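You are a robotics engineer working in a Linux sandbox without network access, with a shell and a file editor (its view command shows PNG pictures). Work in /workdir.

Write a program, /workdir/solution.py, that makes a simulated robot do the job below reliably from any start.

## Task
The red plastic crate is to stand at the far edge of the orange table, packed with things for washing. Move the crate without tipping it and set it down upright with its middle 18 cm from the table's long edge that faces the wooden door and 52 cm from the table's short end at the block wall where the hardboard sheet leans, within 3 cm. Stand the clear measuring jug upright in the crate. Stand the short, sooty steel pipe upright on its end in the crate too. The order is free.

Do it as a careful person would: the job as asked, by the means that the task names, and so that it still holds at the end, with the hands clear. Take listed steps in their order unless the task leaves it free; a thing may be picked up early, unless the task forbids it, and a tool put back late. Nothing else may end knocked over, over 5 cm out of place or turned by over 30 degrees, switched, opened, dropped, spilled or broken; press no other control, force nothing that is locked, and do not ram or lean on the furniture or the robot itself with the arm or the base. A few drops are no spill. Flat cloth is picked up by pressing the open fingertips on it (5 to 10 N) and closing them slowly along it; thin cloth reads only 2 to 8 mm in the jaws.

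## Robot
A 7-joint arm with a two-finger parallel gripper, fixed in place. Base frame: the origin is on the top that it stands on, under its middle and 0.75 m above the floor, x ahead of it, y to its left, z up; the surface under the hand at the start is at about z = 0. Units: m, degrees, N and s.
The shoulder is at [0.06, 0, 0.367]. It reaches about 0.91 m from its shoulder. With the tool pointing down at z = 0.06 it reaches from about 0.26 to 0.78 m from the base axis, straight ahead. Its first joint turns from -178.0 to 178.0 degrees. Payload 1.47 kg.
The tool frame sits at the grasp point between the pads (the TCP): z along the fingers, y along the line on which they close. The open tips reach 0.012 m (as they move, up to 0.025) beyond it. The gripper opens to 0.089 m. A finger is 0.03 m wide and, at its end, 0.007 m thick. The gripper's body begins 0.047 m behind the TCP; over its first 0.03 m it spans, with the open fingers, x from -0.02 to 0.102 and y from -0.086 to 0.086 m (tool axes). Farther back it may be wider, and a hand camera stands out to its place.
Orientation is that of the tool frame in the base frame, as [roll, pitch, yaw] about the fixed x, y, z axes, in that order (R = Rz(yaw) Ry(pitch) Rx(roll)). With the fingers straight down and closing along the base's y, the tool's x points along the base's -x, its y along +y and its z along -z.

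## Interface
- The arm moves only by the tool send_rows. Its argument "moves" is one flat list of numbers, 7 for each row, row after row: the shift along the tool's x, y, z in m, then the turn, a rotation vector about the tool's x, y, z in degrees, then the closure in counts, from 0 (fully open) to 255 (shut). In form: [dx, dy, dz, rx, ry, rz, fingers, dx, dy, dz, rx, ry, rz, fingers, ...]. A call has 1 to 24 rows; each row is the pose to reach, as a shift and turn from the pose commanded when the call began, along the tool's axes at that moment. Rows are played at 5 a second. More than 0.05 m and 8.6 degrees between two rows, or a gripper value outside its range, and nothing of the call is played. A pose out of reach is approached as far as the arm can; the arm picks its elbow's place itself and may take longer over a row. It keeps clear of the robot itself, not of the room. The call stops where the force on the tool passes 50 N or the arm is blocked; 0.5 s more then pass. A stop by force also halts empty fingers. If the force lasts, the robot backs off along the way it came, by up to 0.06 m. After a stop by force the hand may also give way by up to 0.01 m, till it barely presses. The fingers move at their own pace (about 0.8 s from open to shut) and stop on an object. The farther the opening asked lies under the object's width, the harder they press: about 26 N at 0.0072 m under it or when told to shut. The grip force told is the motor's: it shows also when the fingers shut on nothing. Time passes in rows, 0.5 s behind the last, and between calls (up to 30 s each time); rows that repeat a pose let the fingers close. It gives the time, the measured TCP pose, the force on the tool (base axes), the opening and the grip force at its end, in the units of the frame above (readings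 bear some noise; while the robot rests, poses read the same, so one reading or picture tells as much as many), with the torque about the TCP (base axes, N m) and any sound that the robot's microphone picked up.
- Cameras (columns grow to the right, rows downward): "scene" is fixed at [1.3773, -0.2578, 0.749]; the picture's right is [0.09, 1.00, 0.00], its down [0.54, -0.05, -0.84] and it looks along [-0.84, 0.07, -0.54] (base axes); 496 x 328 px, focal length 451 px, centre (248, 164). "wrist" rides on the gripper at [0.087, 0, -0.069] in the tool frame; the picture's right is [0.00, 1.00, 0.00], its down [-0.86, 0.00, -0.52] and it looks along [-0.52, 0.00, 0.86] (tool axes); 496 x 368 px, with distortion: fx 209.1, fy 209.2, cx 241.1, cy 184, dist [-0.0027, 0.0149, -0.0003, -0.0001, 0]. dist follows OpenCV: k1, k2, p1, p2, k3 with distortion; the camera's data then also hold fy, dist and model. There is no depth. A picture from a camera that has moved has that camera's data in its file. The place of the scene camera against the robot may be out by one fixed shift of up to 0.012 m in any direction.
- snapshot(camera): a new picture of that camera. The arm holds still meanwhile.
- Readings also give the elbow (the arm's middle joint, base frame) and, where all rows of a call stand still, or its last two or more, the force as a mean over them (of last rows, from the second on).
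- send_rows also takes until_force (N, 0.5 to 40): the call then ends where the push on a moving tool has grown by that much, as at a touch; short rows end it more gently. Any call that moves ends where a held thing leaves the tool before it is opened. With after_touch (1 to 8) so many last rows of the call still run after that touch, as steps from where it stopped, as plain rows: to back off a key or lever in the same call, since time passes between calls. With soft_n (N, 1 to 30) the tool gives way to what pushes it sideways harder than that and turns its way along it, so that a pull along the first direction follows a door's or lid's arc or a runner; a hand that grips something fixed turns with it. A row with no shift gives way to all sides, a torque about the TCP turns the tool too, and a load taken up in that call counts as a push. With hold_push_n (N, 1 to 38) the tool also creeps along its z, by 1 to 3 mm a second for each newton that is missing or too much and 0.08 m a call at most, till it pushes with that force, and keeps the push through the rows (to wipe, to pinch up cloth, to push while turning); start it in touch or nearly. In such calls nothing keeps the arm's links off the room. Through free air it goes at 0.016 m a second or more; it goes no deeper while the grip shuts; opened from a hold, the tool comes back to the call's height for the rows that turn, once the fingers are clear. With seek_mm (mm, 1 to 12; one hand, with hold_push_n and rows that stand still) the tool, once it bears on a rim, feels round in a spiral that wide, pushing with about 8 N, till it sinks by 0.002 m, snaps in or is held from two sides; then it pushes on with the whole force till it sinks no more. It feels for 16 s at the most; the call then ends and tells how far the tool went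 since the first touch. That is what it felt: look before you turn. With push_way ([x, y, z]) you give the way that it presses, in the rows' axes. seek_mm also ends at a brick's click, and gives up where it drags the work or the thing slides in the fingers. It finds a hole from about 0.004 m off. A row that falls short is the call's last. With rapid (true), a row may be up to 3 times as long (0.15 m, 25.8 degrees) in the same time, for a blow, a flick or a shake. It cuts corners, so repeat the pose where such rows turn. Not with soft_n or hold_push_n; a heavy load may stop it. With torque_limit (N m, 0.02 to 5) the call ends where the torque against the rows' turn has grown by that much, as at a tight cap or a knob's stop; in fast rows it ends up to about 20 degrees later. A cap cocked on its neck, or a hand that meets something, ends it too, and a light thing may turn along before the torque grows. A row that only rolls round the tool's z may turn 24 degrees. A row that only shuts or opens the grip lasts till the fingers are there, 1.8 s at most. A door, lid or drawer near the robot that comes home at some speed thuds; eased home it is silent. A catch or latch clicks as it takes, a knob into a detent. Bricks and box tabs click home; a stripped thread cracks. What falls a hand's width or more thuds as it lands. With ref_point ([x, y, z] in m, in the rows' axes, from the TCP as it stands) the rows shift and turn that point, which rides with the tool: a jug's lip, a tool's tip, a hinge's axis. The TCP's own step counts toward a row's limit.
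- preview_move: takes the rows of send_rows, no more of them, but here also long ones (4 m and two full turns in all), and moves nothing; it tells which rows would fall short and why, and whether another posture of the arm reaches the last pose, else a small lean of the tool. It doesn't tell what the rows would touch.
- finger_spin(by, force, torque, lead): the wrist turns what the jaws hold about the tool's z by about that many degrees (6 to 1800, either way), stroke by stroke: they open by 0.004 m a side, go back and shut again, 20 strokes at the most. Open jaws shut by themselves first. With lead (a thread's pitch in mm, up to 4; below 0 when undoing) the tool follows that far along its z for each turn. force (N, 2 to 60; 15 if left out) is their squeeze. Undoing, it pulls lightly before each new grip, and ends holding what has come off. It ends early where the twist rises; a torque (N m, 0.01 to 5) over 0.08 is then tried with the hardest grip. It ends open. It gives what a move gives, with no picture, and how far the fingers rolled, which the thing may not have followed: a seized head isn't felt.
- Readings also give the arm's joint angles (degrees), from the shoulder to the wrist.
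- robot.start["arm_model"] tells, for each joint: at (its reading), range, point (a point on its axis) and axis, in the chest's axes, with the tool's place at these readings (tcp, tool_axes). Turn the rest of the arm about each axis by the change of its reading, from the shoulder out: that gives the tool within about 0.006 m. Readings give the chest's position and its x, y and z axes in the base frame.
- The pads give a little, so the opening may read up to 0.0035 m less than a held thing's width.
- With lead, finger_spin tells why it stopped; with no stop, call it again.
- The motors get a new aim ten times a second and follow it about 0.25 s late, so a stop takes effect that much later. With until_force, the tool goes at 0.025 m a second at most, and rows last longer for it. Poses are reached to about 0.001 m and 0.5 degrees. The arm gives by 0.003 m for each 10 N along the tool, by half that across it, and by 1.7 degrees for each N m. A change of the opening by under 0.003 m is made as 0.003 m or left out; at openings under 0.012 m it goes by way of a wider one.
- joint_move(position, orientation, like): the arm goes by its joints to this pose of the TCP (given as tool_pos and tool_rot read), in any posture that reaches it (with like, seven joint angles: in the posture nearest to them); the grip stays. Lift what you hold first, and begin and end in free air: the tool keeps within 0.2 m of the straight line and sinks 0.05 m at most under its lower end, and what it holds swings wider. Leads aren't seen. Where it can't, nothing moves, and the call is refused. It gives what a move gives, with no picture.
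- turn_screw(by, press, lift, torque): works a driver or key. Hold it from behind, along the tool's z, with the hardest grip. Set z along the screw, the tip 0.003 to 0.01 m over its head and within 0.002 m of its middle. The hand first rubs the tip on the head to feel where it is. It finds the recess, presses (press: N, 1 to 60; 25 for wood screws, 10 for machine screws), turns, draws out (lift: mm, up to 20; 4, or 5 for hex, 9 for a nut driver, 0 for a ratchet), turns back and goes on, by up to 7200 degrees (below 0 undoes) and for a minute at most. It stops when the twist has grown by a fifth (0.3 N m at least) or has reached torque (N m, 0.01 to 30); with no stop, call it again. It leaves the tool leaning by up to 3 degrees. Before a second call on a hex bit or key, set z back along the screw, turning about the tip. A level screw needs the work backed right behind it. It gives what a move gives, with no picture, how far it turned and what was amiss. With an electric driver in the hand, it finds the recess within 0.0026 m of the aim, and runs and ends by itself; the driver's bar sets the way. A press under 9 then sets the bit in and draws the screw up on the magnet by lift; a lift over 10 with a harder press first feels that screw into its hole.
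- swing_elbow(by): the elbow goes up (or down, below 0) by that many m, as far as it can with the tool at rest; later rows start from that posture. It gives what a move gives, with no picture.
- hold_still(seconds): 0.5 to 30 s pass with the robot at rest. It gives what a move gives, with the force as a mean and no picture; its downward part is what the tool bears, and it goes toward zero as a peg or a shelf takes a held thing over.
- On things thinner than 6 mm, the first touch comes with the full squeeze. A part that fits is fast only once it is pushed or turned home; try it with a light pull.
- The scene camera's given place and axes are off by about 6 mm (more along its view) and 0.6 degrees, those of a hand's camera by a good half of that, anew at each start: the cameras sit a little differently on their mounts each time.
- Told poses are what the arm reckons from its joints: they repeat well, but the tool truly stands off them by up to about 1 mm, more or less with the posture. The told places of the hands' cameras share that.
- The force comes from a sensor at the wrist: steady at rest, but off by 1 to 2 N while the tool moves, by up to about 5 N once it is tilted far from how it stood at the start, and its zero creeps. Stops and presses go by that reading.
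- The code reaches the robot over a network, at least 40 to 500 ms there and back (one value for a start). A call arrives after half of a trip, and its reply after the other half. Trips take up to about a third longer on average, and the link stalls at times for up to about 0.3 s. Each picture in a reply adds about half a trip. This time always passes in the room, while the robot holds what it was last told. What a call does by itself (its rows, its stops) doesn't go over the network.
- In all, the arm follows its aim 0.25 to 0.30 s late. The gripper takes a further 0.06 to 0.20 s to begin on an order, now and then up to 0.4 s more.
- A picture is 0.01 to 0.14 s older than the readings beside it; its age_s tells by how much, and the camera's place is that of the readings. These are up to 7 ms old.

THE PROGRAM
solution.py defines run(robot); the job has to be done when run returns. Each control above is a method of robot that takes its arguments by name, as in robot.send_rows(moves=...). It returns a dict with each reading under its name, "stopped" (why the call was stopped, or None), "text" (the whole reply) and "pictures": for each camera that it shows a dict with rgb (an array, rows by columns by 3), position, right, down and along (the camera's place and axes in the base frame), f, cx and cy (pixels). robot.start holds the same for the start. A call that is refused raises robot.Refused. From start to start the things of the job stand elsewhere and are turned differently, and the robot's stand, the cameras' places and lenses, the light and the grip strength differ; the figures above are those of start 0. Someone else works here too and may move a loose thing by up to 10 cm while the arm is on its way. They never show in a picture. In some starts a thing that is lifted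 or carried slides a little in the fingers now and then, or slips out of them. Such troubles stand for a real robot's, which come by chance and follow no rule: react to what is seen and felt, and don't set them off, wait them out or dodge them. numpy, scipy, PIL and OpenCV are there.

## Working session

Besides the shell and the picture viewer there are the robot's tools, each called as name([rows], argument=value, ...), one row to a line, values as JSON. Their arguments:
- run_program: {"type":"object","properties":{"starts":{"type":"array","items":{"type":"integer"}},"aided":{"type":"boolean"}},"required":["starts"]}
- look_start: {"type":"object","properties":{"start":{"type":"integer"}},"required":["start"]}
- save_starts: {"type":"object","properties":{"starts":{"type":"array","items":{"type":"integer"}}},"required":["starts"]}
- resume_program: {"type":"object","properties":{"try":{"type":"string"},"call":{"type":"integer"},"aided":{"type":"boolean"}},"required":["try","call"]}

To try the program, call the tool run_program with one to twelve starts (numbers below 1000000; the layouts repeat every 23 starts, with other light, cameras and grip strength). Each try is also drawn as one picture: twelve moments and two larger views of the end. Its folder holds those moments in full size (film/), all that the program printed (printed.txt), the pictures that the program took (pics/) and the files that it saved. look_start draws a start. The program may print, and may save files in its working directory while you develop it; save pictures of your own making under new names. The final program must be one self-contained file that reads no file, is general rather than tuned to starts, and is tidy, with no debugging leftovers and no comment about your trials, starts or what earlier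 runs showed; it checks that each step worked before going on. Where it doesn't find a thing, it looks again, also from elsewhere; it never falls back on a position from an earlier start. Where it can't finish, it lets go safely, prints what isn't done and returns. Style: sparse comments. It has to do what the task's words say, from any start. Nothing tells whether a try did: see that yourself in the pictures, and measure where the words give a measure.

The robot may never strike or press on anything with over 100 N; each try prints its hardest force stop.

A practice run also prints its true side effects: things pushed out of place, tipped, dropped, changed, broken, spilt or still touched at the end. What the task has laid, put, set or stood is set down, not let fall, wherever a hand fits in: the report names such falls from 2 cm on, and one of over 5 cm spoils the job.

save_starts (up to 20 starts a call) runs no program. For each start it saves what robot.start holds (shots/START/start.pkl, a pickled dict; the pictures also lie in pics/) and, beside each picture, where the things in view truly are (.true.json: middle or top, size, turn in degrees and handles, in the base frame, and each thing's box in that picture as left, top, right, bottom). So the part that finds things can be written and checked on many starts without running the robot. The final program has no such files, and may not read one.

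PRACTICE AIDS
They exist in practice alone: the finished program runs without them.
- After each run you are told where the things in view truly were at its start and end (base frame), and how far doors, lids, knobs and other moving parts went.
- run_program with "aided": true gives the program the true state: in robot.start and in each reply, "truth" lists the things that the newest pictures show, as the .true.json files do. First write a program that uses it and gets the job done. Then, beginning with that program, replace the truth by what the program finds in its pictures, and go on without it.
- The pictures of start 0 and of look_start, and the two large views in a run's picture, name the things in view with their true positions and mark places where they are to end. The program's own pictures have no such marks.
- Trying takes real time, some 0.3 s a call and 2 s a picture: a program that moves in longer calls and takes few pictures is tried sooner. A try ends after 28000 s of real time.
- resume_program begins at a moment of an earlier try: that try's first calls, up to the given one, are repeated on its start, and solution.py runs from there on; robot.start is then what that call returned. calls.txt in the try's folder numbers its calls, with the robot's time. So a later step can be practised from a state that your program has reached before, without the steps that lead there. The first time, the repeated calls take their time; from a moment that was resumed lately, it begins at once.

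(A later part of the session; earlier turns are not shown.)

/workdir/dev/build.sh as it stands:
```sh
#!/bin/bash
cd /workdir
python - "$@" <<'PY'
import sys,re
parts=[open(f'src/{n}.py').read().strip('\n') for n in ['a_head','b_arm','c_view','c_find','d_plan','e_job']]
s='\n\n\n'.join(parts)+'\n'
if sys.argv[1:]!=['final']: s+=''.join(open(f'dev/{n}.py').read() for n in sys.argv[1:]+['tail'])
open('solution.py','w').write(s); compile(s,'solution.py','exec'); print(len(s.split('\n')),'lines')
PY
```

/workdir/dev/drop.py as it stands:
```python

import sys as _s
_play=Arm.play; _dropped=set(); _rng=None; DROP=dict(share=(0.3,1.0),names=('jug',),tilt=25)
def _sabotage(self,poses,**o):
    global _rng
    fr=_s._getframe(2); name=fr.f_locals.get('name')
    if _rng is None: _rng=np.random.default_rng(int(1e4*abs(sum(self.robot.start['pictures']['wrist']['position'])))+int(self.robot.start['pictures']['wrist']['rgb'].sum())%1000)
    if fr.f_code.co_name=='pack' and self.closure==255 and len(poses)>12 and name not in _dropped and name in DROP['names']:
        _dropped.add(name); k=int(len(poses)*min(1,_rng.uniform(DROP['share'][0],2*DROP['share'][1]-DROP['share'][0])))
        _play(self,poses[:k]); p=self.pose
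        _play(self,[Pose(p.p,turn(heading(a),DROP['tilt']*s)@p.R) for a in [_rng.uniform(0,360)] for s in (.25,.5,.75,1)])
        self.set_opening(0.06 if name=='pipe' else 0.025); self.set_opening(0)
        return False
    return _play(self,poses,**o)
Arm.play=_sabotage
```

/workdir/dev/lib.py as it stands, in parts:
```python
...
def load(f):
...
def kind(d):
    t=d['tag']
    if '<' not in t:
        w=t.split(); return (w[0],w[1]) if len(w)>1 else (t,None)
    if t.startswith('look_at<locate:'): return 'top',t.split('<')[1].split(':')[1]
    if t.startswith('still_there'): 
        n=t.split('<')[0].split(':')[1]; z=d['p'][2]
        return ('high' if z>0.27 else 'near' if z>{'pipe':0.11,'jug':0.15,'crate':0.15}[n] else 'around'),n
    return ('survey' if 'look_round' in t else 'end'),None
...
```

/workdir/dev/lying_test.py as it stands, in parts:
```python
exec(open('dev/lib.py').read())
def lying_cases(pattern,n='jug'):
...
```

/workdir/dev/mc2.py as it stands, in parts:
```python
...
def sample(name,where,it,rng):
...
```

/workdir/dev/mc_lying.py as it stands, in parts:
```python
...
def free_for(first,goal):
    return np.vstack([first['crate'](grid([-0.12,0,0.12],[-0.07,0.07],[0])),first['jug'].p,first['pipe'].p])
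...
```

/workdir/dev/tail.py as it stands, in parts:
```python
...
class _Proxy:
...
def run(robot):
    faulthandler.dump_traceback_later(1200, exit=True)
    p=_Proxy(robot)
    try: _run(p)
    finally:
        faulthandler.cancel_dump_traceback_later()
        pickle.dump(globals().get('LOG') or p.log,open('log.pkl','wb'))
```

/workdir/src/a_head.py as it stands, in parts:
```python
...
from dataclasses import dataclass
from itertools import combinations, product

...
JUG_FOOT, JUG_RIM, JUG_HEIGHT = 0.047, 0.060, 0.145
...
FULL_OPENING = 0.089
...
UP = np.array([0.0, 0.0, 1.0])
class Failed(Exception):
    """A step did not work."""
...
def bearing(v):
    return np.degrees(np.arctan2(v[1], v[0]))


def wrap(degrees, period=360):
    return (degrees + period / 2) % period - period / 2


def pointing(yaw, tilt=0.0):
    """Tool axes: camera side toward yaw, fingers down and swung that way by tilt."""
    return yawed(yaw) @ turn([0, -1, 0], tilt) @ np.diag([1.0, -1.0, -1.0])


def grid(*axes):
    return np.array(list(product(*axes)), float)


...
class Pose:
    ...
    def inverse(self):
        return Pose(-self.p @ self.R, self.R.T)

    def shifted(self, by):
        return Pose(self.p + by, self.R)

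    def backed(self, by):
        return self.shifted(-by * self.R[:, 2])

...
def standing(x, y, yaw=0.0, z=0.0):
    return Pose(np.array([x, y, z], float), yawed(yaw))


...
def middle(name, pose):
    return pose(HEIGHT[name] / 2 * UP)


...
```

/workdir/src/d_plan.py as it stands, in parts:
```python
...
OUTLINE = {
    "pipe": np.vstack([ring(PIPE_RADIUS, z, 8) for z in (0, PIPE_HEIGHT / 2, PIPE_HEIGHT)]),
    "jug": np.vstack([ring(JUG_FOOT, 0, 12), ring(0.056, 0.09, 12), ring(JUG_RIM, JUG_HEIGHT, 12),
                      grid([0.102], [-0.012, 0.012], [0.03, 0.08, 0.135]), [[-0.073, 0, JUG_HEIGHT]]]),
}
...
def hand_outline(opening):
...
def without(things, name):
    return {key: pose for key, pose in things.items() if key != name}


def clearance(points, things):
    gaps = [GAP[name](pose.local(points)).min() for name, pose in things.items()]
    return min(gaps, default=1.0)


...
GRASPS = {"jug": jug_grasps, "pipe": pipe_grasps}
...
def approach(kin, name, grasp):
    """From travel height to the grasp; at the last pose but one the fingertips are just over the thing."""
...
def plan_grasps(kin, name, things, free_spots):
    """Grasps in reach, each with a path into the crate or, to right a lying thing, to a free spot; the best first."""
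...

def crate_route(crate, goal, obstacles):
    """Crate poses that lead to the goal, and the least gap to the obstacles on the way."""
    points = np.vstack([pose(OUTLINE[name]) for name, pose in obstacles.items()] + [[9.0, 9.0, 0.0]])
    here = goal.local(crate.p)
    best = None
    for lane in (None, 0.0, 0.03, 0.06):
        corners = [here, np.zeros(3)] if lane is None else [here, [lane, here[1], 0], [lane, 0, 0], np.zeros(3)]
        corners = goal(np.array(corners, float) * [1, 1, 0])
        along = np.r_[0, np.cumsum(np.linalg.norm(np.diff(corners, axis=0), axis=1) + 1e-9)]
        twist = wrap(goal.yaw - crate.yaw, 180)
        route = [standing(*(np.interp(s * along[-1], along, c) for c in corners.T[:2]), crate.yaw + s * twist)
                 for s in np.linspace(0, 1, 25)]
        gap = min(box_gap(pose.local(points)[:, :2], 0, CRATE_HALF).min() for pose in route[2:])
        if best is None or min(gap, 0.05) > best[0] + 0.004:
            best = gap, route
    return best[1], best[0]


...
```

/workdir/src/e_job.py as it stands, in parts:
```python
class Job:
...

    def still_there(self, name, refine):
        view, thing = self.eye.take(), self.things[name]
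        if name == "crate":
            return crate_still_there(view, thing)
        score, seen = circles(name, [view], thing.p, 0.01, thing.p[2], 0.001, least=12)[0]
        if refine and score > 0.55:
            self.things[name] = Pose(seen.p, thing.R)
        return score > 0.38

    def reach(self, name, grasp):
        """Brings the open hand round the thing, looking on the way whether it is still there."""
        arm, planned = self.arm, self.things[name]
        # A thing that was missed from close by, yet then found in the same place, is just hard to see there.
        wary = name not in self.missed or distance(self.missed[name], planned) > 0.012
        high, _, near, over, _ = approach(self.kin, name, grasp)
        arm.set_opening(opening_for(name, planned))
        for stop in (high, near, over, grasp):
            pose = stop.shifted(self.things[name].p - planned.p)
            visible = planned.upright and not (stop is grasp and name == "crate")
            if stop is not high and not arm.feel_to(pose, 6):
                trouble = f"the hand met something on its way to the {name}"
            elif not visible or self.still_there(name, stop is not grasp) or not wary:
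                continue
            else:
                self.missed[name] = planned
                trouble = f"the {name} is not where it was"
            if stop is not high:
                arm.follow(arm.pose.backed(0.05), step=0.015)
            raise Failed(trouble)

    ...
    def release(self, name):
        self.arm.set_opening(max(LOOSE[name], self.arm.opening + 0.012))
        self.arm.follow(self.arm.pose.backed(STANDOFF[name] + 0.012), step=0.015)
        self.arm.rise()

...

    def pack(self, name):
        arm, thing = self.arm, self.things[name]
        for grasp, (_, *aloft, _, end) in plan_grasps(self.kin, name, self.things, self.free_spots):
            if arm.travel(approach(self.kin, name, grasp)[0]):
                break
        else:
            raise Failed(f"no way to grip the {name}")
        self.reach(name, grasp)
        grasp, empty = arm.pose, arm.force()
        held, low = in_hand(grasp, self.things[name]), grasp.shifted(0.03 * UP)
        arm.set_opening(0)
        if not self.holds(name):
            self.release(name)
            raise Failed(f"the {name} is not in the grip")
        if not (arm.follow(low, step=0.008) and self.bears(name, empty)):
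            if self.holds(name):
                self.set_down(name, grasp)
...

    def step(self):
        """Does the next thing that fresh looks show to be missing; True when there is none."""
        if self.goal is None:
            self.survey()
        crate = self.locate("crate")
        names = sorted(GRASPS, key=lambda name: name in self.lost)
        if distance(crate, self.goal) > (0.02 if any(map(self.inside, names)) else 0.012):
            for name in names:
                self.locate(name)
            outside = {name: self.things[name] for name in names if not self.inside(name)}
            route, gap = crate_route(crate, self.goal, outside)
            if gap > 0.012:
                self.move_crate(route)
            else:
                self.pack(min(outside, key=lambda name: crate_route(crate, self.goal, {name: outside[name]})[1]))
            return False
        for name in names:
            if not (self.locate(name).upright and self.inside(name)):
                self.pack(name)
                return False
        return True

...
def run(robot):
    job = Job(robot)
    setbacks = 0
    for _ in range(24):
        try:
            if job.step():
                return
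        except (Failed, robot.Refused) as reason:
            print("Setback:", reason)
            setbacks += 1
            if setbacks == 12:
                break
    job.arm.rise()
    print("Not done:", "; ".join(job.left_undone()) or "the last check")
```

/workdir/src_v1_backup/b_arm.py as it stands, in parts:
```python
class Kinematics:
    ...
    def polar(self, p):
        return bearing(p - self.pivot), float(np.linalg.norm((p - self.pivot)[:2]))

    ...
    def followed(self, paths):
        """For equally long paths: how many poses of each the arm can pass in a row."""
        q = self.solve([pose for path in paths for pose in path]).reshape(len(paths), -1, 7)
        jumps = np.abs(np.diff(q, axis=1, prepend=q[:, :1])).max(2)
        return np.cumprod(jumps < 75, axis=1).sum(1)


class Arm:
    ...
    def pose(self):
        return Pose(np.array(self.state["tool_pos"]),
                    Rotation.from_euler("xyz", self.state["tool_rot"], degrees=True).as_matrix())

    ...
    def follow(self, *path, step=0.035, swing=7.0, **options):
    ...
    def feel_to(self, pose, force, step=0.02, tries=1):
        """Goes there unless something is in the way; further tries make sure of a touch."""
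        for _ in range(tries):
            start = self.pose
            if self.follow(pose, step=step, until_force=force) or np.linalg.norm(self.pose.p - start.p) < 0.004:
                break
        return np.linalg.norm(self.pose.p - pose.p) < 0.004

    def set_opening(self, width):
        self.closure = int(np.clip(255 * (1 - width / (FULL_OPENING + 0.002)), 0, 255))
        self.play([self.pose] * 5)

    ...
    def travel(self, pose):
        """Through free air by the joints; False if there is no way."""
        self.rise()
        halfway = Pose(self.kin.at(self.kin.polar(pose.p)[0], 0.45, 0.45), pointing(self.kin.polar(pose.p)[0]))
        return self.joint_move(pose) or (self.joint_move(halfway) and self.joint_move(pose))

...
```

View /tmp/sheet.png

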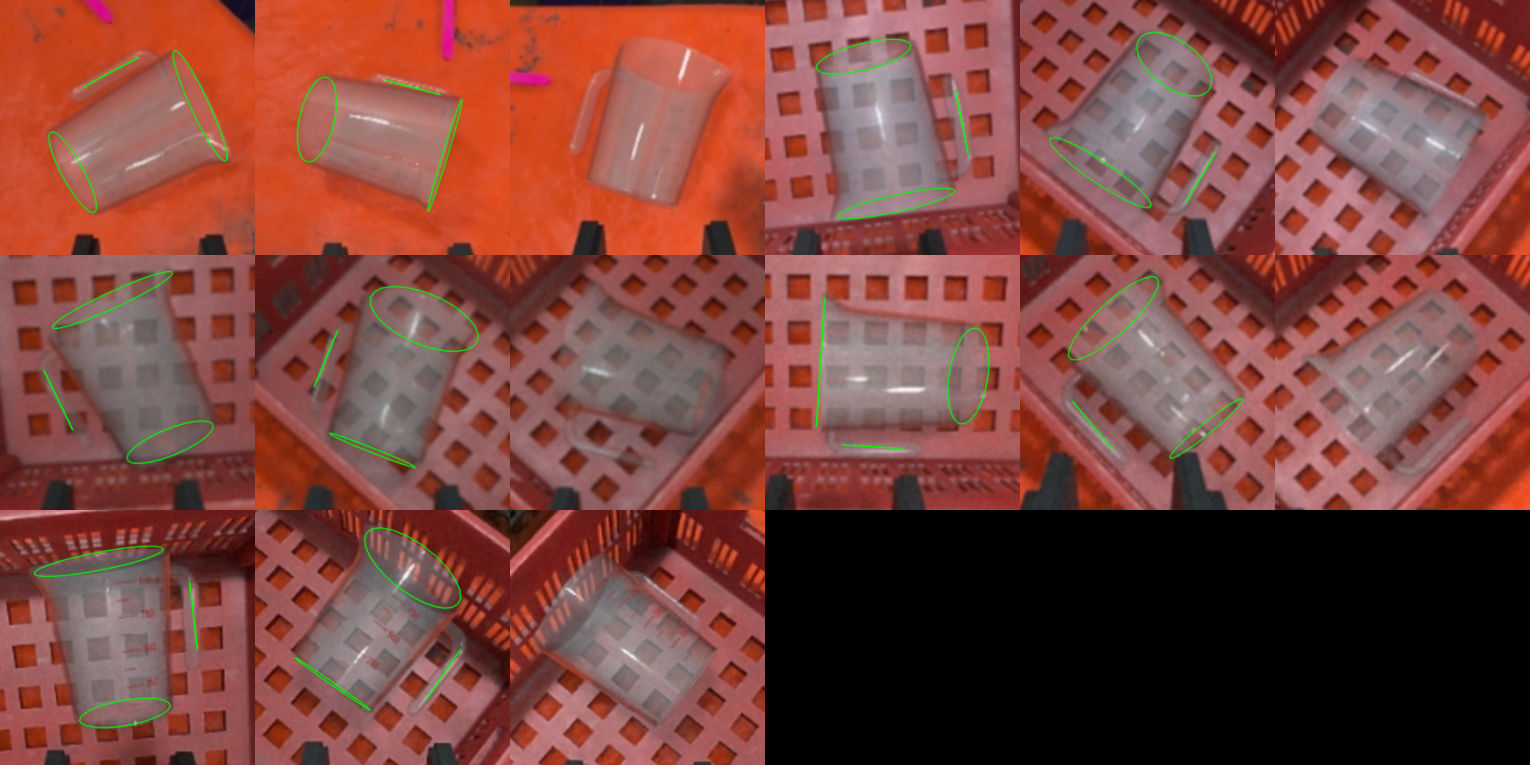

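```bash
cd /workdir; grep -n "pack:\|reach:" runs/017_start214/trace.txt | grep -v "snaps\|set_open.*reach" | sed 's/_sabotage[:a-z]*<//; s/<step[:a-z]*//' | cut -d: -f2- | cut -c1-200 | sed -n 1,60p; sed -n 107p runs/017_start219/trace.txt
```

```text
40 send_ feel_to<reach:crate t80 [0.5872, 0.0694, 0.2351] F[0.2, -0.2, 0.4] o0.054
42 send_ feel_to<reach:crate t82 [0.5868, 0.0691, 0.2012] F[0.0, -0.2, 0.5] o0.054
44 send_ feel_to<reach:crate t86 [0.587, 0.069, 0.1263] F[0.3, 0.0, 0.4] o0.054
65 joint travel<pack:jug t136 [0.215, -0.2564, 0.2897] F[0.4, -0.1, 0.0] o0.0444
68 send_ feel_to<reach:jug t143 [0.2062, -0.2425, 0.2122] F[0.4, -0.5, 0.4] o0.0496
70 send_ feel_to<reach:jug t145 [0.2104, -0.2436, 0.176] F[0.1, -0.1, 0.2] o0.0496
72 send_ feel_to<reach:jug t148 [0.2148, -0.2454, 0.1225] F[0.5, -0.1, 0.2] o0.0496
74 send_ reach:jug<pack:jug t150 [0.2102, -0.2443, 0.1713] F[0.0, 0.1, -0.1] o0.0496
80 joint travel<pack:jug t161 [0.2161, -0.2568, 0.2906] F[-0.2, -0.3, 0.7] o0.0496
83 send_ feel_to<reach:jug t167 [0.207, -0.242, 0.2111] F[0.3, 0.0, 0.2] o0.0496
85 send_ feel_to<reach:jug t170 [0.2097, -0.2437, 0.177] F[0.2, -0.3, 0.4] o0.0496
87 send_ feel_to<reach:jug t173 [0.2151, -0.2461, 0.1221] F[0.6, -0.1, 0.2] o0.0496
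89 hold_ force<pack:jug t175 [0.215, -0.2458, 0.1221] F[0.4, 0.1, 0.2] o0.0496
90 send_ set_opening<pack:jug t178 [0.215, -0.2458, 0.122] F[0.5, 0.5, 0.3] o0.006 |jug ([0.274, -0.24, 0.073], 77.0, 1, 0.0)
91 send_ pack:jug t179 [0.215, -0.246, 0.1525] F[0.3, -0.4, -1.2] o0.006 |jug ([0.274, -0.24, 0.104], 77.0, 1, 0.03)
92 hold_ force<bears:jug<pack:jug t181 [0.215, -0.246, 0.1523] F[0.2, -0.4, -1.2] o0.006 |jug ([0.274, -0.24, 0.103], 77.0, 1, 0.03)
93 send_ pack:jug t185 [0.3107, -0.2587, 0.3332] F[0.1, 0.0, -1.3] o0.006 |jug ([0.37, -0.258, 0.285], 73.0, 1, 0.21)
94 send_ pack:jug t187 [0.3111, -0.2587, 0.3321] F[0.3, -0.4, -1.2] o0.006 |jug ([0.385, -0.258, 0.313], 74.0, 26, 0.212)
97 send_ pack:jug t195 [0.2171, -0.2516, 0.16] F[-2.5, -1.9, 14.6] o0.006 |jug ([0.28, -0.254, 0.075], 82.0, 5, -0.006)
100 send_ release:jug<pack:jug t200 [0.2111, -0.2502, 0.2259] F[0.3, -0.2, 0.1] o0.0328
106 joint travel<pack:jug t210 [0.2132, -0.2582, 0.2903] F[0.1, 0.1, 0.2] o0.0328
109 send_ feel_to<reach:jug t216 [0.2125, -0.2563, 0.2112] F[-0.1, 0.0, -0.2] o0.0488
111 send_ feel_to<reach:jug t219 [0.2157, -0.2578, 0.1768] F[0.3, -0.2, 0.6] o0.0488
113 send_ feel_to<reach:jug t222 [0.22, -0.2586, 0.1218] F[-0.1, -0.3, 0.1] o0.0488
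115 send_ reach:jug<pack:jug t224 [0.2163, -0.2577, 0.1716] F[0.0, 0.0, -0.4] o0.0488
121 joint travel<pack:jug t233 [0.2135, -0.2584, 0.2905] F[-0.1, -0.5, 0.1] o0.0488
124 send_ feel_to<reach:jug t239 [0.2128, -0.2559, 0.2111] F[-0.1, -0.3, 0.3] o0.0488
126 send_ feel_to<reach:jug t241 [0.2155, -0.2571, 0.1771] F[0.5, -0.3, -0.2] o0.0488
128 send_ feel_to<reach:jug t245 [0.2203, -0.2583, 0.1215] F[-0.1, 0.0, 0.4] o0.0488
130 hold_ force<pack:jug t247 [0.2203, -0.2582, 0.1217] F[0.2, -0.3, 0.6] o0.0488
131 send_ set_opening<pack:jug t250 [0.2202, -0.2582, 0.1216] F[0.3, 0.2, 0.5] o0.006 |jug ([0.278, -0.255, 0.073], 77.0, 1, 0.0)
132 send_ pack:jug t251 [0.2205, -0.258, 0.1519] F[-0.1, 0.0, -1.2] o0.006 |jug ([0.278, -0.255, 0.103], 77.0, 1, 0.03)
133 hold_ force<bears:jug<pack:jug t253 [0.2207, -0.258, 0.1518] F[-0.1, -0.3, -1.4] o0.006 |jug ([0.279, -0.255, 0.103], 77.0, 1, 0.03)
134 send_ pack:jug t259 [0.5804, -0.1283, 0.3332] F[0.1, -0.3, -1.3] o0.006 |jug ([0.637, -0.143, 0.285], 60.0, 1, 0.211)
136 send_ pack:jug t261 [0.58, -0.1282, 0.1638] F[0.0, -0.4, -1.8] o0.006 |jug ([0.636, -0.142, 0.115], 60.0, 1, 0.042)
140 send_ release:jug<pack:jug t271 [0.575, -0.125, 0.2007] F[0.1, -0.3, -0.1] o0.0328
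148 joint travel<pack:pipe t287 [0.2661, 0.2183, 0.2899] F[-0.2, -0.2, 0.4] o0.0328
151 send_ feel_to<reach:pipe t296 [0.2054, 0.1528, 0.1734] F[0.0, -0.4, -0.3] o0.0832
153 send_ feel_to<reach:pipe t298 [0.1998, 0.1487, 0.1386] F[0.0, 0.0, -0.3] o0.0832
155 send_ feel_to<reach:pipe t302 [0.1914, 0.1411, 0.0839] F[-0.3, -0.2, -0.5] o0.0832
157 send_ reach:pipe<pack:pipe t304 [0.1992, 0.149, 0.1333] F[-0.6, -0.7, -0.3] o0.0832
165 joint travel<pack:pipe t320 [0.2655, 0.2183, 0.2901] F[-0.3, 0.1, 0.2] o0.0832
168 send_ feel_to<reach:pipe t329 [0.2041, 0.1529, 0.1729] F[-0.3, -0.4, -0.2] o0.0832
170 send_ feel_to<reach:pipe t332 [0.2008, 0.1489, 0.1396] F[-0.1, -0.3, -0.2] o0.0832
172 send_ feel_to<reach:pipe t335 [0.1905, 0.1395, 0.0838] F[-0.4, -0.2, -0.2] o0.0832
174 hold_ force<pack:pipe t337 [0.1906, 0.1397, 0.084] F[-0.5, -0.2, 0.0] o0.0832
175 send_ set_opening<pack:pipe t340 [0.1906, 0.1399, 0.0841] F[-0.5, 0.0, 0.5] o0.0408 |pipe ([0.189, 0.139, 0.058], 88.0, 0, 0.0)
176 send_ pack:pipe t341 [0.1902, 0.1396, 0.1129] F[-0.6, -0.9, -1.4] o0.0408 |pipe ([0.189, 0.138, 0.087], 88.0, 0, 0.029)
177 hold_ force<bears:pipe<pack:pipe t344 [0.1902, 0.1396, 0.1132] F[-0.4, -0.5, -0.9] o0.0408 |pipe ([0.189, 0.138, 0.087], 89.0, 0, 0.029)
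178 send_ pack:pipe t350 [0.4673, -0.0819, 0.2935] F[-0.6, 0.5, -0.8] o0.0408 |pipe ([0.466, -0.081, 0.268], -8.0, 0, 0.209)
179 send_ pack:pipe t351 [0.4699, -0.1042, 0.2936] F[-0.4, -0.8, -1.1] o0.0408 |pipe ([0.469, -0.103, 0.268], -13.0, 0, 0.209)
181 send_ pack:pipe t354 [0.469, -0.1056, 0.126] F[-0.3, 0.0, -0.8] o0.0408 |pipe ([0.468, -0.104, 0.1], -13.0, 0, 0.042)
185 send_ release:pipe<pack:pipe t363 [0.4765, -0.1176, 0.1626] F[-0.2, -0.5, -0.2] o0.0624
107 send_ _sabotage:jug<pack:jug<step:jug t234 [0.5768, 0.0333, 0.2617] F[0.0, 0.0, 0.2] o0.0 STOP stopped in row 5: the held thing left the tool; the commanded pose is  |crate ([0.66, -0.047, 0.085], 90.0, 0, 0.0) |jug ([0.606, -0.015, 0.085], 157.0, 0, 0.012)
```

```bash
cd /workdir; cat > dev/moves.py <<'EOF'
exec(open('dev/lib.py').read())
for f in sorted(glob.glob(sys.argv[1])):
    L,T=load(f); i=1; out=[]
    while i<len(L):
        if L[i]['tag'].startswith('still_there') and 'reach' in L[i]['tag']:
            j=i
            while j<len(L) and L[j]['tag']==L[i]['tag']: j+=1
            n=kind(L[i])[1]; P=[np.array(d['T'][n]['centre'][:2]) for d in L[i-1:min(j+3,len(L))]]
            mv=[(k,round(float(np.linalg.norm(P[k+1]-P[k])),3)) for k in range(j-i) if np.linalg.norm(P[k+1]-P[k])>0.004]
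            if mv: out.append(f'{n} looks {j-i} moved before look {mv}')
            i=j
        else: i+=1
    pr=open(f.replace('log.pkl','printed.txt')).read().count('where it was')
    if out or pr: print(f[5:-8],'alarms',pr,out)
EOF
python dev/moves.py 'runs/01[2-7]*/log.pkl'
```

```text
012_start30 alarms 1 []
013_start49 alarms 1 ['jug looks 3 moved before look [(2, 0.069)]']
013_start55 alarms 1 ['jug looks 2 moved before look [(1, 0.073)]']
013_start58 alarms 1 ['jug looks 2 moved before look [(1, 0.053)]']
014_start80 alarms 1 ['jug looks 3 moved before look [(2, 0.055)]']
015_start106 alarms 0 ['jug looks 3 moved before look [(2, 0.059)]']
015_start99 alarms 1 ['jug looks 2 moved before look [(1, 0.054)]']
017_start214 alarms 4 []
017_start216 alarms 1 []
017_start221 alarms 1 []
```

```bash
cd /workdir; python - <<'EOF'
def sub(f,a,b):
    s=open(f).read(); assert s.count(a)==1,(f,a,s.count(a)); open(f,'w').write(s.replace(a,b))
sub('src/d_plan.py','def crate_route','''def slides(kin, jug, others):
    """Slides of the lying jug, those first that leave its mouth free and within easy reach."""
    centre = middle("jug", jug)
    local = standing(*centre[:2]).inverse() @ jug
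    front = grid([0], [-0.03, 0.03], JUG_HEIGHT + np.arange(0.03, 0.16, 0.03))
    least = min(clearance(jug(OUTLINE["jug"]), others), 0.008) - 0.004
    options = []
    for x, y, yaw in product(*[np.linspace(-0.15, 0.15, 11)] * 2, range(-150, 151, 30)):
        path = [standing(centre[0] + s * x, centre[1] + s * y, s * s * yaw) @ local for s in np.linspace(0, 1, 7)]
        ahead = path[-1](front)
        cost = abs(kin.polar(ahead[-1])[1] - 0.5) + 0.4 * np.hypot(x, y) + abs(yaw) / 1500
        options.append((cost - 8 * min(clearance(ahead[:4], others), 0.02) - 4 * min(clearance(ahead, others), 0.03), path))
    options.sort(key=lambda option: option[0])
    return (path for _, path in options if all(clearance(pose(OUTLINE["jug"]), others) > least for pose in path[1:]))


def plan_slide(kin, things, free_spots):
    """The tool's path that takes the lying jug by its foot to where it can be picked up, or None."""
    jug, others = things["jug"], without(things, "jug")
    level = Pose(jug.p, np.column_stack([np.cross(jug.R[:, 2], np.cross(jug.R[:, 2], UP)),
                                         np.cross(UP, jug.R[:, 2]), jug.R[:, 2]]))
    level = Pose(jug.p, Rotation.from_matrix(level.R).as_matrix())
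    hand = hand_outline(FULL_OPENING)
    grips = []
    for lean, tilt, way in sorted(product((0, -15, 15, -30, 30), (0, -20, 20, -40, 40), (-1, 1)),
                                  key=lambda angles: np.hypot(*angles[:2])):
        tips = Pose(np.array([-0.022, 0, 0.015]), pointing(90 - 90 * way, 90 * way + tilt))
        grasp = (level @ standing(0, 0, lean) @ tips).backed(0.012)
        if (clearance(grasp(hand[16:]), {"jug": jug}) > 0.002
                and all(clearance(pose(hand), others) > 0.004 for pose in approach(kin, "jug", grasp))):
            grips.append(grasp)
    tries = 0
    for path in islice(slides(kin, jug, others), 60 if grips else 0):
        tools = [approach(kin, "jug", grasp)[:-1] + [pose @ jug.inverse() @ grasp for pose in path] for grasp in grips]
        for tool, count in zip(tools, kin.followed(tools)):
            if count == len(tool) and all(clearance(pose(hand), others) > 0.004 for pose in tool):
                if next(plan_grasps(kin, "jug", {**things, "jug": path[-1]}, free_spots), None):
                    return tool[4:]
                break
    return None


def crate_route''')
sub('src/d_plan.py','    tries = 0\n','')
sub('src/a_head.py','import combinations, product','import combinations, islice, product')
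EOF
cat > dev/mc3.py <<'EOF'
exec(open('dev/mc2.py').read().split("\nif __name__")[0])
rng=np.random.default_rng(2); C=collections.Counter(); tt=[]
for it in range(46):
    kin,first,goal,things=sample('jug',sys.argv[1],it,rng); th=things['jug']; F=free_for(first,goal)
    a=next(plan_grasps(kin,'jug',things,F),None) is not None; t0=time.time()
    b=a or plan_slide(kin,things,F) is not None; tt.append(time.time()-t0)
    C[(a,b)]+=1; az,r=kin.polar(middle('jug',th))
    if not b: print(it%23,'r%.2f %.0f'%(r,wrap(bearing(th.R[:,2])-az)),goal.local(middle('jug',th))[:2].round(2),'%.1fs'%tt[-1],end='; ')
print(sys.argv[1],C,max(tt))
EOF
timeout 560 python dev/mc3.py crate > /tmp/a & timeout 560 python dev/mc3.py table; wait; cat /tmp/a
```

```text
1 r0.76 -179 [-0.32  0.04] 5.8s; 2 r0.76 40 [-0.37 -0.04] 5.3s; 3 r0.90 -51 [-0.5   0.04] 6.3s; 10 r0.81 37 [-0.36 -0.01] 3.7s; 18 r0.90 123 [-0.4  -0.09] 5.8s; 20 r0.79 47 [-0.39 -0.06] 5.0s; 0 r0.65 -0 [-0.25  0.12] 0.9s; 1 r0.75 -17 [-0.35  0.06] 0.9s; 9 r0.80 -88 [-0.32  0.03] 1.1s; 10 r0.79 -29 [-0.42  0.06] 2.9s; 15 r0.83 -15 [-0.44  0.03] 4.2s; table Counter({(True, True): 22, (False, True): 13, (False, False): 11}) 6.306379318237305
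1 r0.67 -6 [-0.03  0.03] 0.4s; 9 r0.67 9 [0.05 0.05] 0.4s; 13 r0.76 -13 [ 0.12 -0.04] 2.4s; 21 r0.58 -60 [0.06 0.02] 0.4s; 0 r0.70 176 [-0.03  0.  ] 1.6s; 1 r0.70 167 [-0.1   0.02] 0.2s; 3 r0.69 -11 [0.1  0.03] 0.3s; 4 r0.70 -176 [-0.05  0.  ] 1.4s; 12 r0.62 175 [-0.05 -0.01] 1.1s; 13 r0.70 65 [0.04 0.02] 2.5s; 21 r0.50 -178 [0.  0.1] 1.5s; crate Counter({(True, True): 21, (False, True): 14, (False, False): 11}) 4.006938695907593
```

```bash
cd /workdir; python - <<'EOF'
def sub(f,a,b):
    s=open(f).read(); assert s.count(a)==1,(f,a,s.count(a)); open(f,'w').write(s.replace(a,b))
J='src/e_job.py'
sub(J,'''            visible = planned.upright and not (stop is grasp and name == "crate")
''','')
sub(J,'elif not visible or self.still_there(name, stop is not grasp) or not wary:','elif stop is grasp or not planned.upright or self.still_there(name) or not wary:')
sub(J,'def still_there(self, name, refine):','def still_there(self, name):')
sub(J,'if refine and score > 0.55','if score > 0.55')
sub(J,'''        else:
            raise Failed(f"no way to grip the {name}")
''','''        else:
            if name == "jug" and not thing.upright:
                return self.slide_jug()
            raise Failed(f"no way to grip the {name}")
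''')
sub(J,'''    def pack(self, name):''','''    def slide_jug(self):
        """Takes the lying jug by its foot, which the open jaws just straddle, and slides it clear."""
        arm, path = self.arm, plan_slide(self.kin, self.things, self.free_spots)
        if not path or not arm.travel(approach(self.kin, "jug", path[0])[0]):
            raise Failed("no way to grip the lying jug")
        grasp = path[0]
        arm.set_opening(FULL_OPENING + 0.002)
        touched = (arm.feel_to(approach(self.kin, "jug", grasp)[2], 5) and arm.feel_to(grasp.backed(0.015), 5)
                   and not arm.feel_to(grasp.backed(-0.02), 3, step=0.002, tries=3))
        if touched:
            offset = arm.pose.p - grasp.p
            arm.set_opening(0)
            arm.follow(*[pose.shifted(offset + 0.005 * UP) for pose in path], step=0.01, swing=3, until_force=8)
            arm.follow(arm.pose.shifted(-0.004 * UP))
            self.things["jug"] = arm.pose @ grasp.shifted(offset).inverse() @ self.things["jug"]
        self.release("jug")
        if not touched:
            raise Failed("the jaws missed the jug's foot")

    def pack(self, name):''')
sub(J,'def step(self):','def step(self, names):')
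sub(J,'''        names = sorted(GRASPS, key=lambda name: name in self.lost)
''','')
sub(J,'if job.step():','if job.step(["jug", "pipe"] if setbacks < 8 else ["pipe", "jug"]):')
sub('dev/drop.py','else 0.025)','else 0.04)')
EOF
dev/build.sh drop
```

```text
1231 lines
```

run_program(starts=[210,212,216,221], aided=true)

```text
start 210: the program ran to its end; ended at 304 s after 143 calls; force stops 0; side effects: none; picture: runs/018_start210/film.png
truly, at the start (base frame, m): plastic crate middle [0.32, -0.379, 0.085], turned 45.0 degrees; bare back strip top [0.304, -0.304, 0.0], turned -45.0 degrees; measuring jug middle [0.209, -0.752, 0.073], turned -53.0 degrees; crate top [0.32, -0.379, 0.012], turned 45.0 degrees; steel pipe mould middle [-0.005, -0.276, 0.058], turned -120.0 degrees
truly, at the end (base frame, m): plastic crate middle [0.504, -0.57, 0.085], turned 45.0 degrees; bare back strip top [0.304, -0.304, 0.0], turned -45.0 degrees; measuring jug middle [0.556, -0.508, 0.085], turned -20.0 degrees; crate top [0.504, -0.57, 0.012], turned 45.0 degrees; steel pipe mould middle [0.402, -0.562, 0.07], turned -81.0 degrees
Setback: the jug is not where it was
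Setback: the jug did not get into the crate

start 212: the program ran to its end; ended at 186 s after 106 calls; force stops 0; side effects: measuring jug was dropped, not set down; measuring jug was let fall 18 cm into its place; picture: runs/018_start212/film.png
truly, at the start (base frame, m): plastic crate middle [0.529, -0.04, 0.085], turned 90.0 degrees; bare back strip top [0.33, 0.0, 0.0], turned 0.0 degrees; measuring jug middle [0.75, -0.34, 0.073], turned -160.0 degrees; crate top [0.529, -0.04, 0.012], turned 90.0 degrees; steel pipe mould middle [0.239, -0.279, 0.058], turned -78.0 degrees
truly, at the end (base frame, m): plastic crate middle [0.663, -0.047, 0.085], turned 90.0 degrees; bare back strip top [0.33, 0.0, 0.0], turned 0.0 degrees; measuring jug middle [0.65, -0.081, 0.085], turned -108.0 degrees; crate top [0.663, -0.047, 0.012], turned 90.0 degrees; steel pipe mould middle [0.689, 0.067, 0.07], turned -75.0 degrees
Setback: the jug did not get into the crate

start 216: the program ran to its end; ended at 264 s after 128 calls; force stops 0; side effects: none; picture: runs/018_start216/film.png
truly, at the start (base frame, m): plastic crate middle [0.291, -0.376, 0.085], turned 45.0 degrees; bare back strip top [0.304, -0.304, 0.0], turned -45.0 degrees; measuring jug middle [0.229, -0.759, 0.073], turned 148.0 degrees; crate top [0.291, -0.376, 0.012], turned 45.0 degrees; steel pipe mould middle [0.025, -0.598, 0.058], turned -99.0 degrees; charcoal lump middle [-0.078, -0.526, 0.004], turned -45.0 degrees; starch lump middle [0.002, -0.661, 0.004], turned 105.0 degrees; pink spatula middle [-0.162, -0.651, 0.003], turned 53.0 degrees; pink rice paddle middle [-0.29, -0.538, 0.066], turned 125.0 degrees; purple mixing bowl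 middle [-0.314, -0.504, 0.055], turned -45.0 degrees; starch lump middle [-0.065, -0.733, 0.003], turned 55.0 degrees
truly, at the end (base frame, m): plastic crate middle [0.503, -0.571, 0.085], turned 45.0 degrees; bare back strip top [0.304, -0.304, 0.0], turned -45.0 degrees; measuring jug middle [0.554, -0.537, 0.085], turned 164.0 degrees; crate top [0.503, -0.571, 0.012], turned 45.0 degrees; steel pipe mould middle [0.406, -0.594, 0.07], turned -86.0 degrees
Setback: the jug did not get into the crate

start 221: the program crashed; ended at 996 s after 614 calls; force stops 0; side effects: measuring jug tipped; measuring jug was dropped, not set down; measuring jug was let fall 20 cm into its place; picture: runs/018_start221/film.png
truly, at the start (base frame, m): plastic crate middle [0.604, -0.048, 0.085], turned 90.0 degrees; bare back strip top [0.43, 0.0, 0.0], turned 0.0 degrees; measuring jug middle [0.672, -0.39, 0.073], turned -11.0 degrees; crate top [0.604, -0.048, 0.012], turned 90.0 degrees; steel pipe mould middle [0.334, -0.336, 0.058], turned -26.0 degrees
truly, at the end (base frame, m): plastic crate middle [0.761, -0.045, 0.085], turned 90.0 degrees; bare back strip top [0.43, 0.0, 0.0], turned 0.0 degrees; measuring jug middle [0.772, -0.156, 0.089], turned -13.0 degrees; crate top [0.761, -0.045, 0.012], turned 90.0 degrees; steel pipe mould middle [0.734, 0.027, 0.07], turned 30.0 degrees
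Setback: the crate slipped
Setback: the crate slipped
Setback: the jug did not get into the crate
Setback: the jug is not to be seen
Setback: no way to grip the lying jug
Setback: the jug is not to be seen
Setback: the jug is not to be seen
Setback: the jug is not to be seen
Setback: the jug is not to be seen
Setback: the jug is not to be seen
Setback: the jug is not to be seen
Timeout (0:20:00)!
Thread 0x00007fa5588f5780 (most recent call first):
  File "solution.py", line 1205 in call
  File "solution.py", line 254 in joint_move
  File "solution.py", line 247 in travel
  File "solution.py", line 352 in look_round
  File "solution.py", line 917 in look_round
  File "solution.py", line 945 in guesses
  File "solution.py", line 973 in locate
  File "solution.py", line 1144 in step
  File "solution.py", line 1166 in run
  File "solution.py", line 1227 in run
  File "<frozen runpy>", line 88 in _run_code
  File "<frozen runpy>", line 203 in _run_module_as_main
```

```bash
cd /workdir; cat > dev/tr.sh <<'EOF'
#!/bin/bash
grep -E "${2:-pack:|slide|reach:}" $1/trace.txt | grep -v "snaps\|set_open.*reach\|hold_" | sed 's/_sabotage[:a-z]*<//g; s/<step[:a-z]*//; s/<pack:[a-z]*//; s/; the commanded pose is//; s/stopped in row/row/; s/send_ //' | cut -c1-${3:-190}
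EOF
chmod +x dev/tr.sh; for s in 210 216; do dev/tr.sh runs/018_start$s "pack:jug|slide|reach:jug" | awk 'NR>7' | tail -22; echo; done
```

```text
76 feel_to<reach:jug t161 [0.2037, -0.6951, 0.1215] F[0.2, 0.1, 0.2] o0.0487
78 set_opening t166 [0.2039, -0.6952, 0.1217] F[-0.1, 0.1, 0.0] o0.0055 |jug ([0.161, -0.728, 0.073], -52.0, 1, -0.001)
79 pack:jug t167 [0.2036, -0.6954, 0.151] F[0.1, 0.2, -1.8] o0.0055 |jug ([0.161, -0.729, 0.103], -52.0, 1, 0.029)
81 pack:jug t174 [0.2839, -0.6629, 0.3326] F[0.3, 0.5, -2.1] o0.0055 |jug ([0.268, -0.715, 0.284], -16.0, 1, 0.21)
82 pack:jug t175 [0.2824, -0.6608, 0.3314] F[0.3, 0.2, -1.4] o0.0055 |jug ([0.272, -0.71, 0.279], -16.0, 5, 0.197)
86 release:jug t183 [0.2814, -0.6585, 0.3373] F[0.1, -0.1, 0.4] o0.0329
91 joint travel t190 [0.1907, -0.6764, 0.2899] F[0.2, -0.3, -0.2] o0.0329
94 feel_to<reach:jug t198 [0.2009, -0.724, 0.2131] F[0.2, 0.0, 0.2] o0.0487
96 feel_to<reach:jug t201 [0.2036, -0.7293, 0.1796] F[0.4, -0.1, 0.1] o0.0487
98 feel_to<reach:jug t205 [0.2104, -0.738, 0.1253] F[0.1, -0.3, 0.4] o0.0487
100 set_opening t210 [0.2103, -0.738, 0.1253] F[0.2, 0.0, 0.0] o0.006 |jug ([0.276, -0.743, 0.074], -52.0, 2, -0.001)
101 pack:jug t212 [0.2098, -0.7384, 0.1552] F[0.1, -0.1, -1.4] o0.006 |jug ([0.275, -0.743, 0.104], -52.0, 2, 0.029)
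103 pack:jug t219 [0.4945, -0.5391, 0.3357] F[0.1, -0.3, -1.2] o0.006 |jug ([0.553, -0.509, 0.285], -20.0, 2, 0.209)
105 pack:jug t223 [0.4969, -0.5391, 0.1678] F[0.3, -0.2, -1.2] o0.006 |jug ([0.555, -0.508, 0.116], -19.0, 2, 0.041)
109 release:jug t233 [0.4843, -0.5354, 0.2026] F[0.1, 0.0, 0.4] o0.0329

68 pack:jug t142 [0.2239, -0.6905, 0.3125] F[-0.3, 0.1, -0.7] o0.0 |jug ([0.238, -0.764, 0.073], 163.0, 0, 0.0)
72 release:jug t150 [0.2252, -0.6868, 0.331] F[0.2, 0.1, -0.1] o0.0328
77 joint travel t162 [0.2291, -0.668, 0.2903] F[0.7, -0.1, -0.7] o0.0328
80 feel_to<reach:jug t168 [0.2365, -0.7043, 0.2138] F[0.4, 0.5, -0.3] o0.0488
82 feel_to<reach:jug t171 [0.2318, -0.7102, 0.1796] F[0.5, -0.1, -0.8] o0.0488
84 feel_to<reach:jug t174 [0.2258, -0.7173, 0.1243] F[0.3, 0.0, -0.5] o0.0488
86 set_opening t179 [0.2259, -0.7171, 0.1239] F[0.4, -0.3, -0.2] o0.006 |jug ([0.236, -0.764, 0.074], 160.0, 2, -0.002)
87 pack:jug t181 [0.2262, -0.7174, 0.1556] F[-0.2, 0.2, -2.1] o0.006 |jug ([0.236, -0.764, 0.105], 160.0, 2, 0.03)
89 pack:jug t188 [0.5372, -0.4916, 0.3324] F[0.2, -0.4, -2.6] o0.006 |jug ([0.556, -0.537, 0.282], 171.0, 2, 0.206)
91 pack:jug t191 [0.5395, -0.4918, 0.1698] F[0.9, 0.2, -1.5] o0.006 |jug ([0.558, -0.536, 0.12], 171.0, 2, 0.043)
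95 release:jug t201 [0.5446, -0.4802, 0.2035] F[0.0, 0.5, -0.6] o0.0328
```

View /workdir/runs/018_start221/film.png

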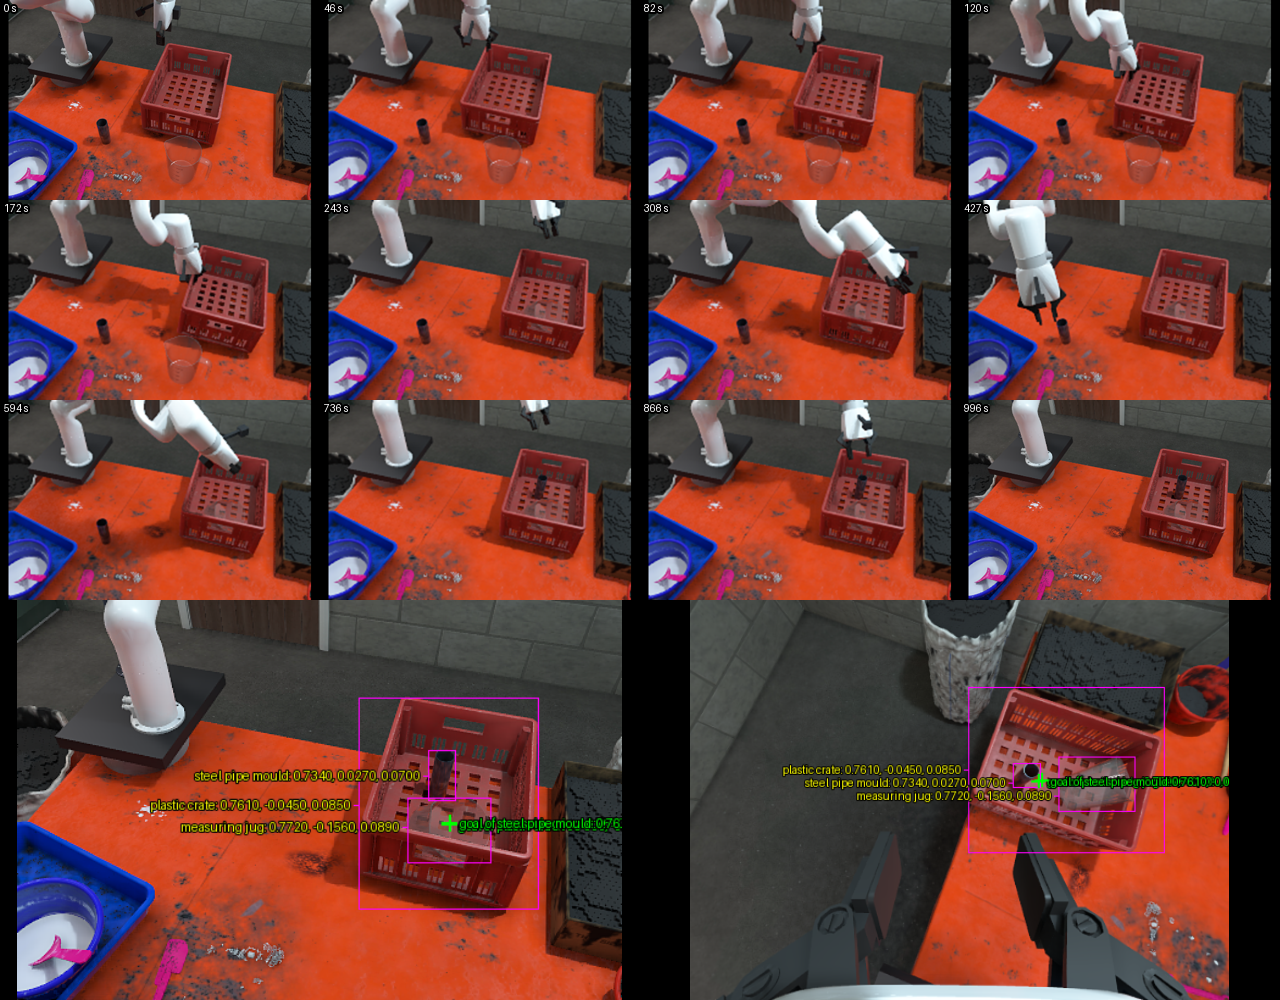

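```bash
cd /workdir; python - <<'EOF'
import pickle
d=pickle.load(open('shots/0/start.pkl','rb'))
open('dev/resume.py','w').write(f'''

_MODEL={d['arm_model']!r}; _CHEST={list(d['chest position'])!r}
class _Resumed:
    def __init__(s,r):
        s._r=r; s.Refused=r.Refused; o=r.hold_still(seconds=0.5); p=r.snapshot(camera='wrist')
        s.start=dict(o,pictures=dict(wrist=p['pictures']['wrist'],scene=p['pictures']['wrist']),truth=p.get('truth'),arm_model=_MODEL); s.start['chest position']=_CHEST
    def __getattr__(s,n): return getattr(s._r,n)
''')
s=open('dev/tail.py').read().replace("p=_Proxy(robot)","p=_Proxy(_Resumed(robot) if '_Resumed' in globals() else robot)")
open('dev/tail.py','w').write(s)
EOF
for s in 210 212 216 218 221; do grep -n "release:jug" runs/017_start$s/trace.txt | tail -1 | cut -c1-60; sed -n "$(grep 'release:jug' runs/017_start$s/trace.txt | tail -1 | cut -d' ' -f1)p" runs/017_start$s/calls.txt; done; dev/build.sh resume
```

```text
79:79 send_ _sabotage<rise<release:jug t180 [0.1355, -0.7345
79 180.1 s send_rows
74:74 send_ _sabotage:jug<release:jug<pack:jug t131 [0.6831,
74 130.9 s send_rows
88:88 send_ _sabotage:jug<release:jug<pack:jug t180 [0.3506,
88 179.8 s send_rows
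74:74 send_ _sabotage:jug<release:jug<pack:jug t134 [0.6992,
74 133.5 s send_rows
88:88 send_ _sabotage:jug<release:jug<pack:jug t156 [0.7104,
88 156.3 s send_rows
1224 lines
```

resume_program(try="017_start212", call=74, aided=true)

```text
start 212: the program ran to its end; ended at 845 s after 425 calls; force stops 0; side effects: measuring jug was dropped, not set down; measuring jug was let fall 18 cm into its place; picture: runs/019_start212/film.png
truly, at the start (base frame, m): plastic crate middle [0.529, -0.04, 0.085], turned 90.0 degrees; bare back strip top [0.33, 0.0, 0.0], turned 0.0 degrees; measuring jug middle [0.75, -0.34, 0.073], turned -160.0 degrees; crate top [0.529, -0.04, 0.012], turned 90.0 degrees; steel pipe mould middle [0.239, -0.279, 0.058], turned -78.0 degrees
truly, at the end (base frame, m): plastic crate middle [0.666, -0.043, 0.085], turned 90.0 degrees; bare back strip top [0.33, 0.0, 0.0], turned 0.0 degrees; measuring jug middle [0.651, -0.128, 0.085], turned -21.0 degrees; crate top [0.666, -0.043, 0.012], turned 90.0 degrees; steel pipe mould middle [0.694, 0.071, 0.07], turned -95.0 degrees
Setback: the table's edges are not to be made out
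Setback: the table's edges are not to be made out
Setback: the table's edges are not to be made out
Setback: the table's edges are not to be made out
Setback: the table's edges are not to be made out
Setback: the hand met something on its way to the crate
Setback: the hand met something on its way to the crate
Setback: the jug is not to be seen
Setback: the hand met something on its way to the crate
Setback: the hand met something on its way to the crate
Setback: no way to grip the crate
```

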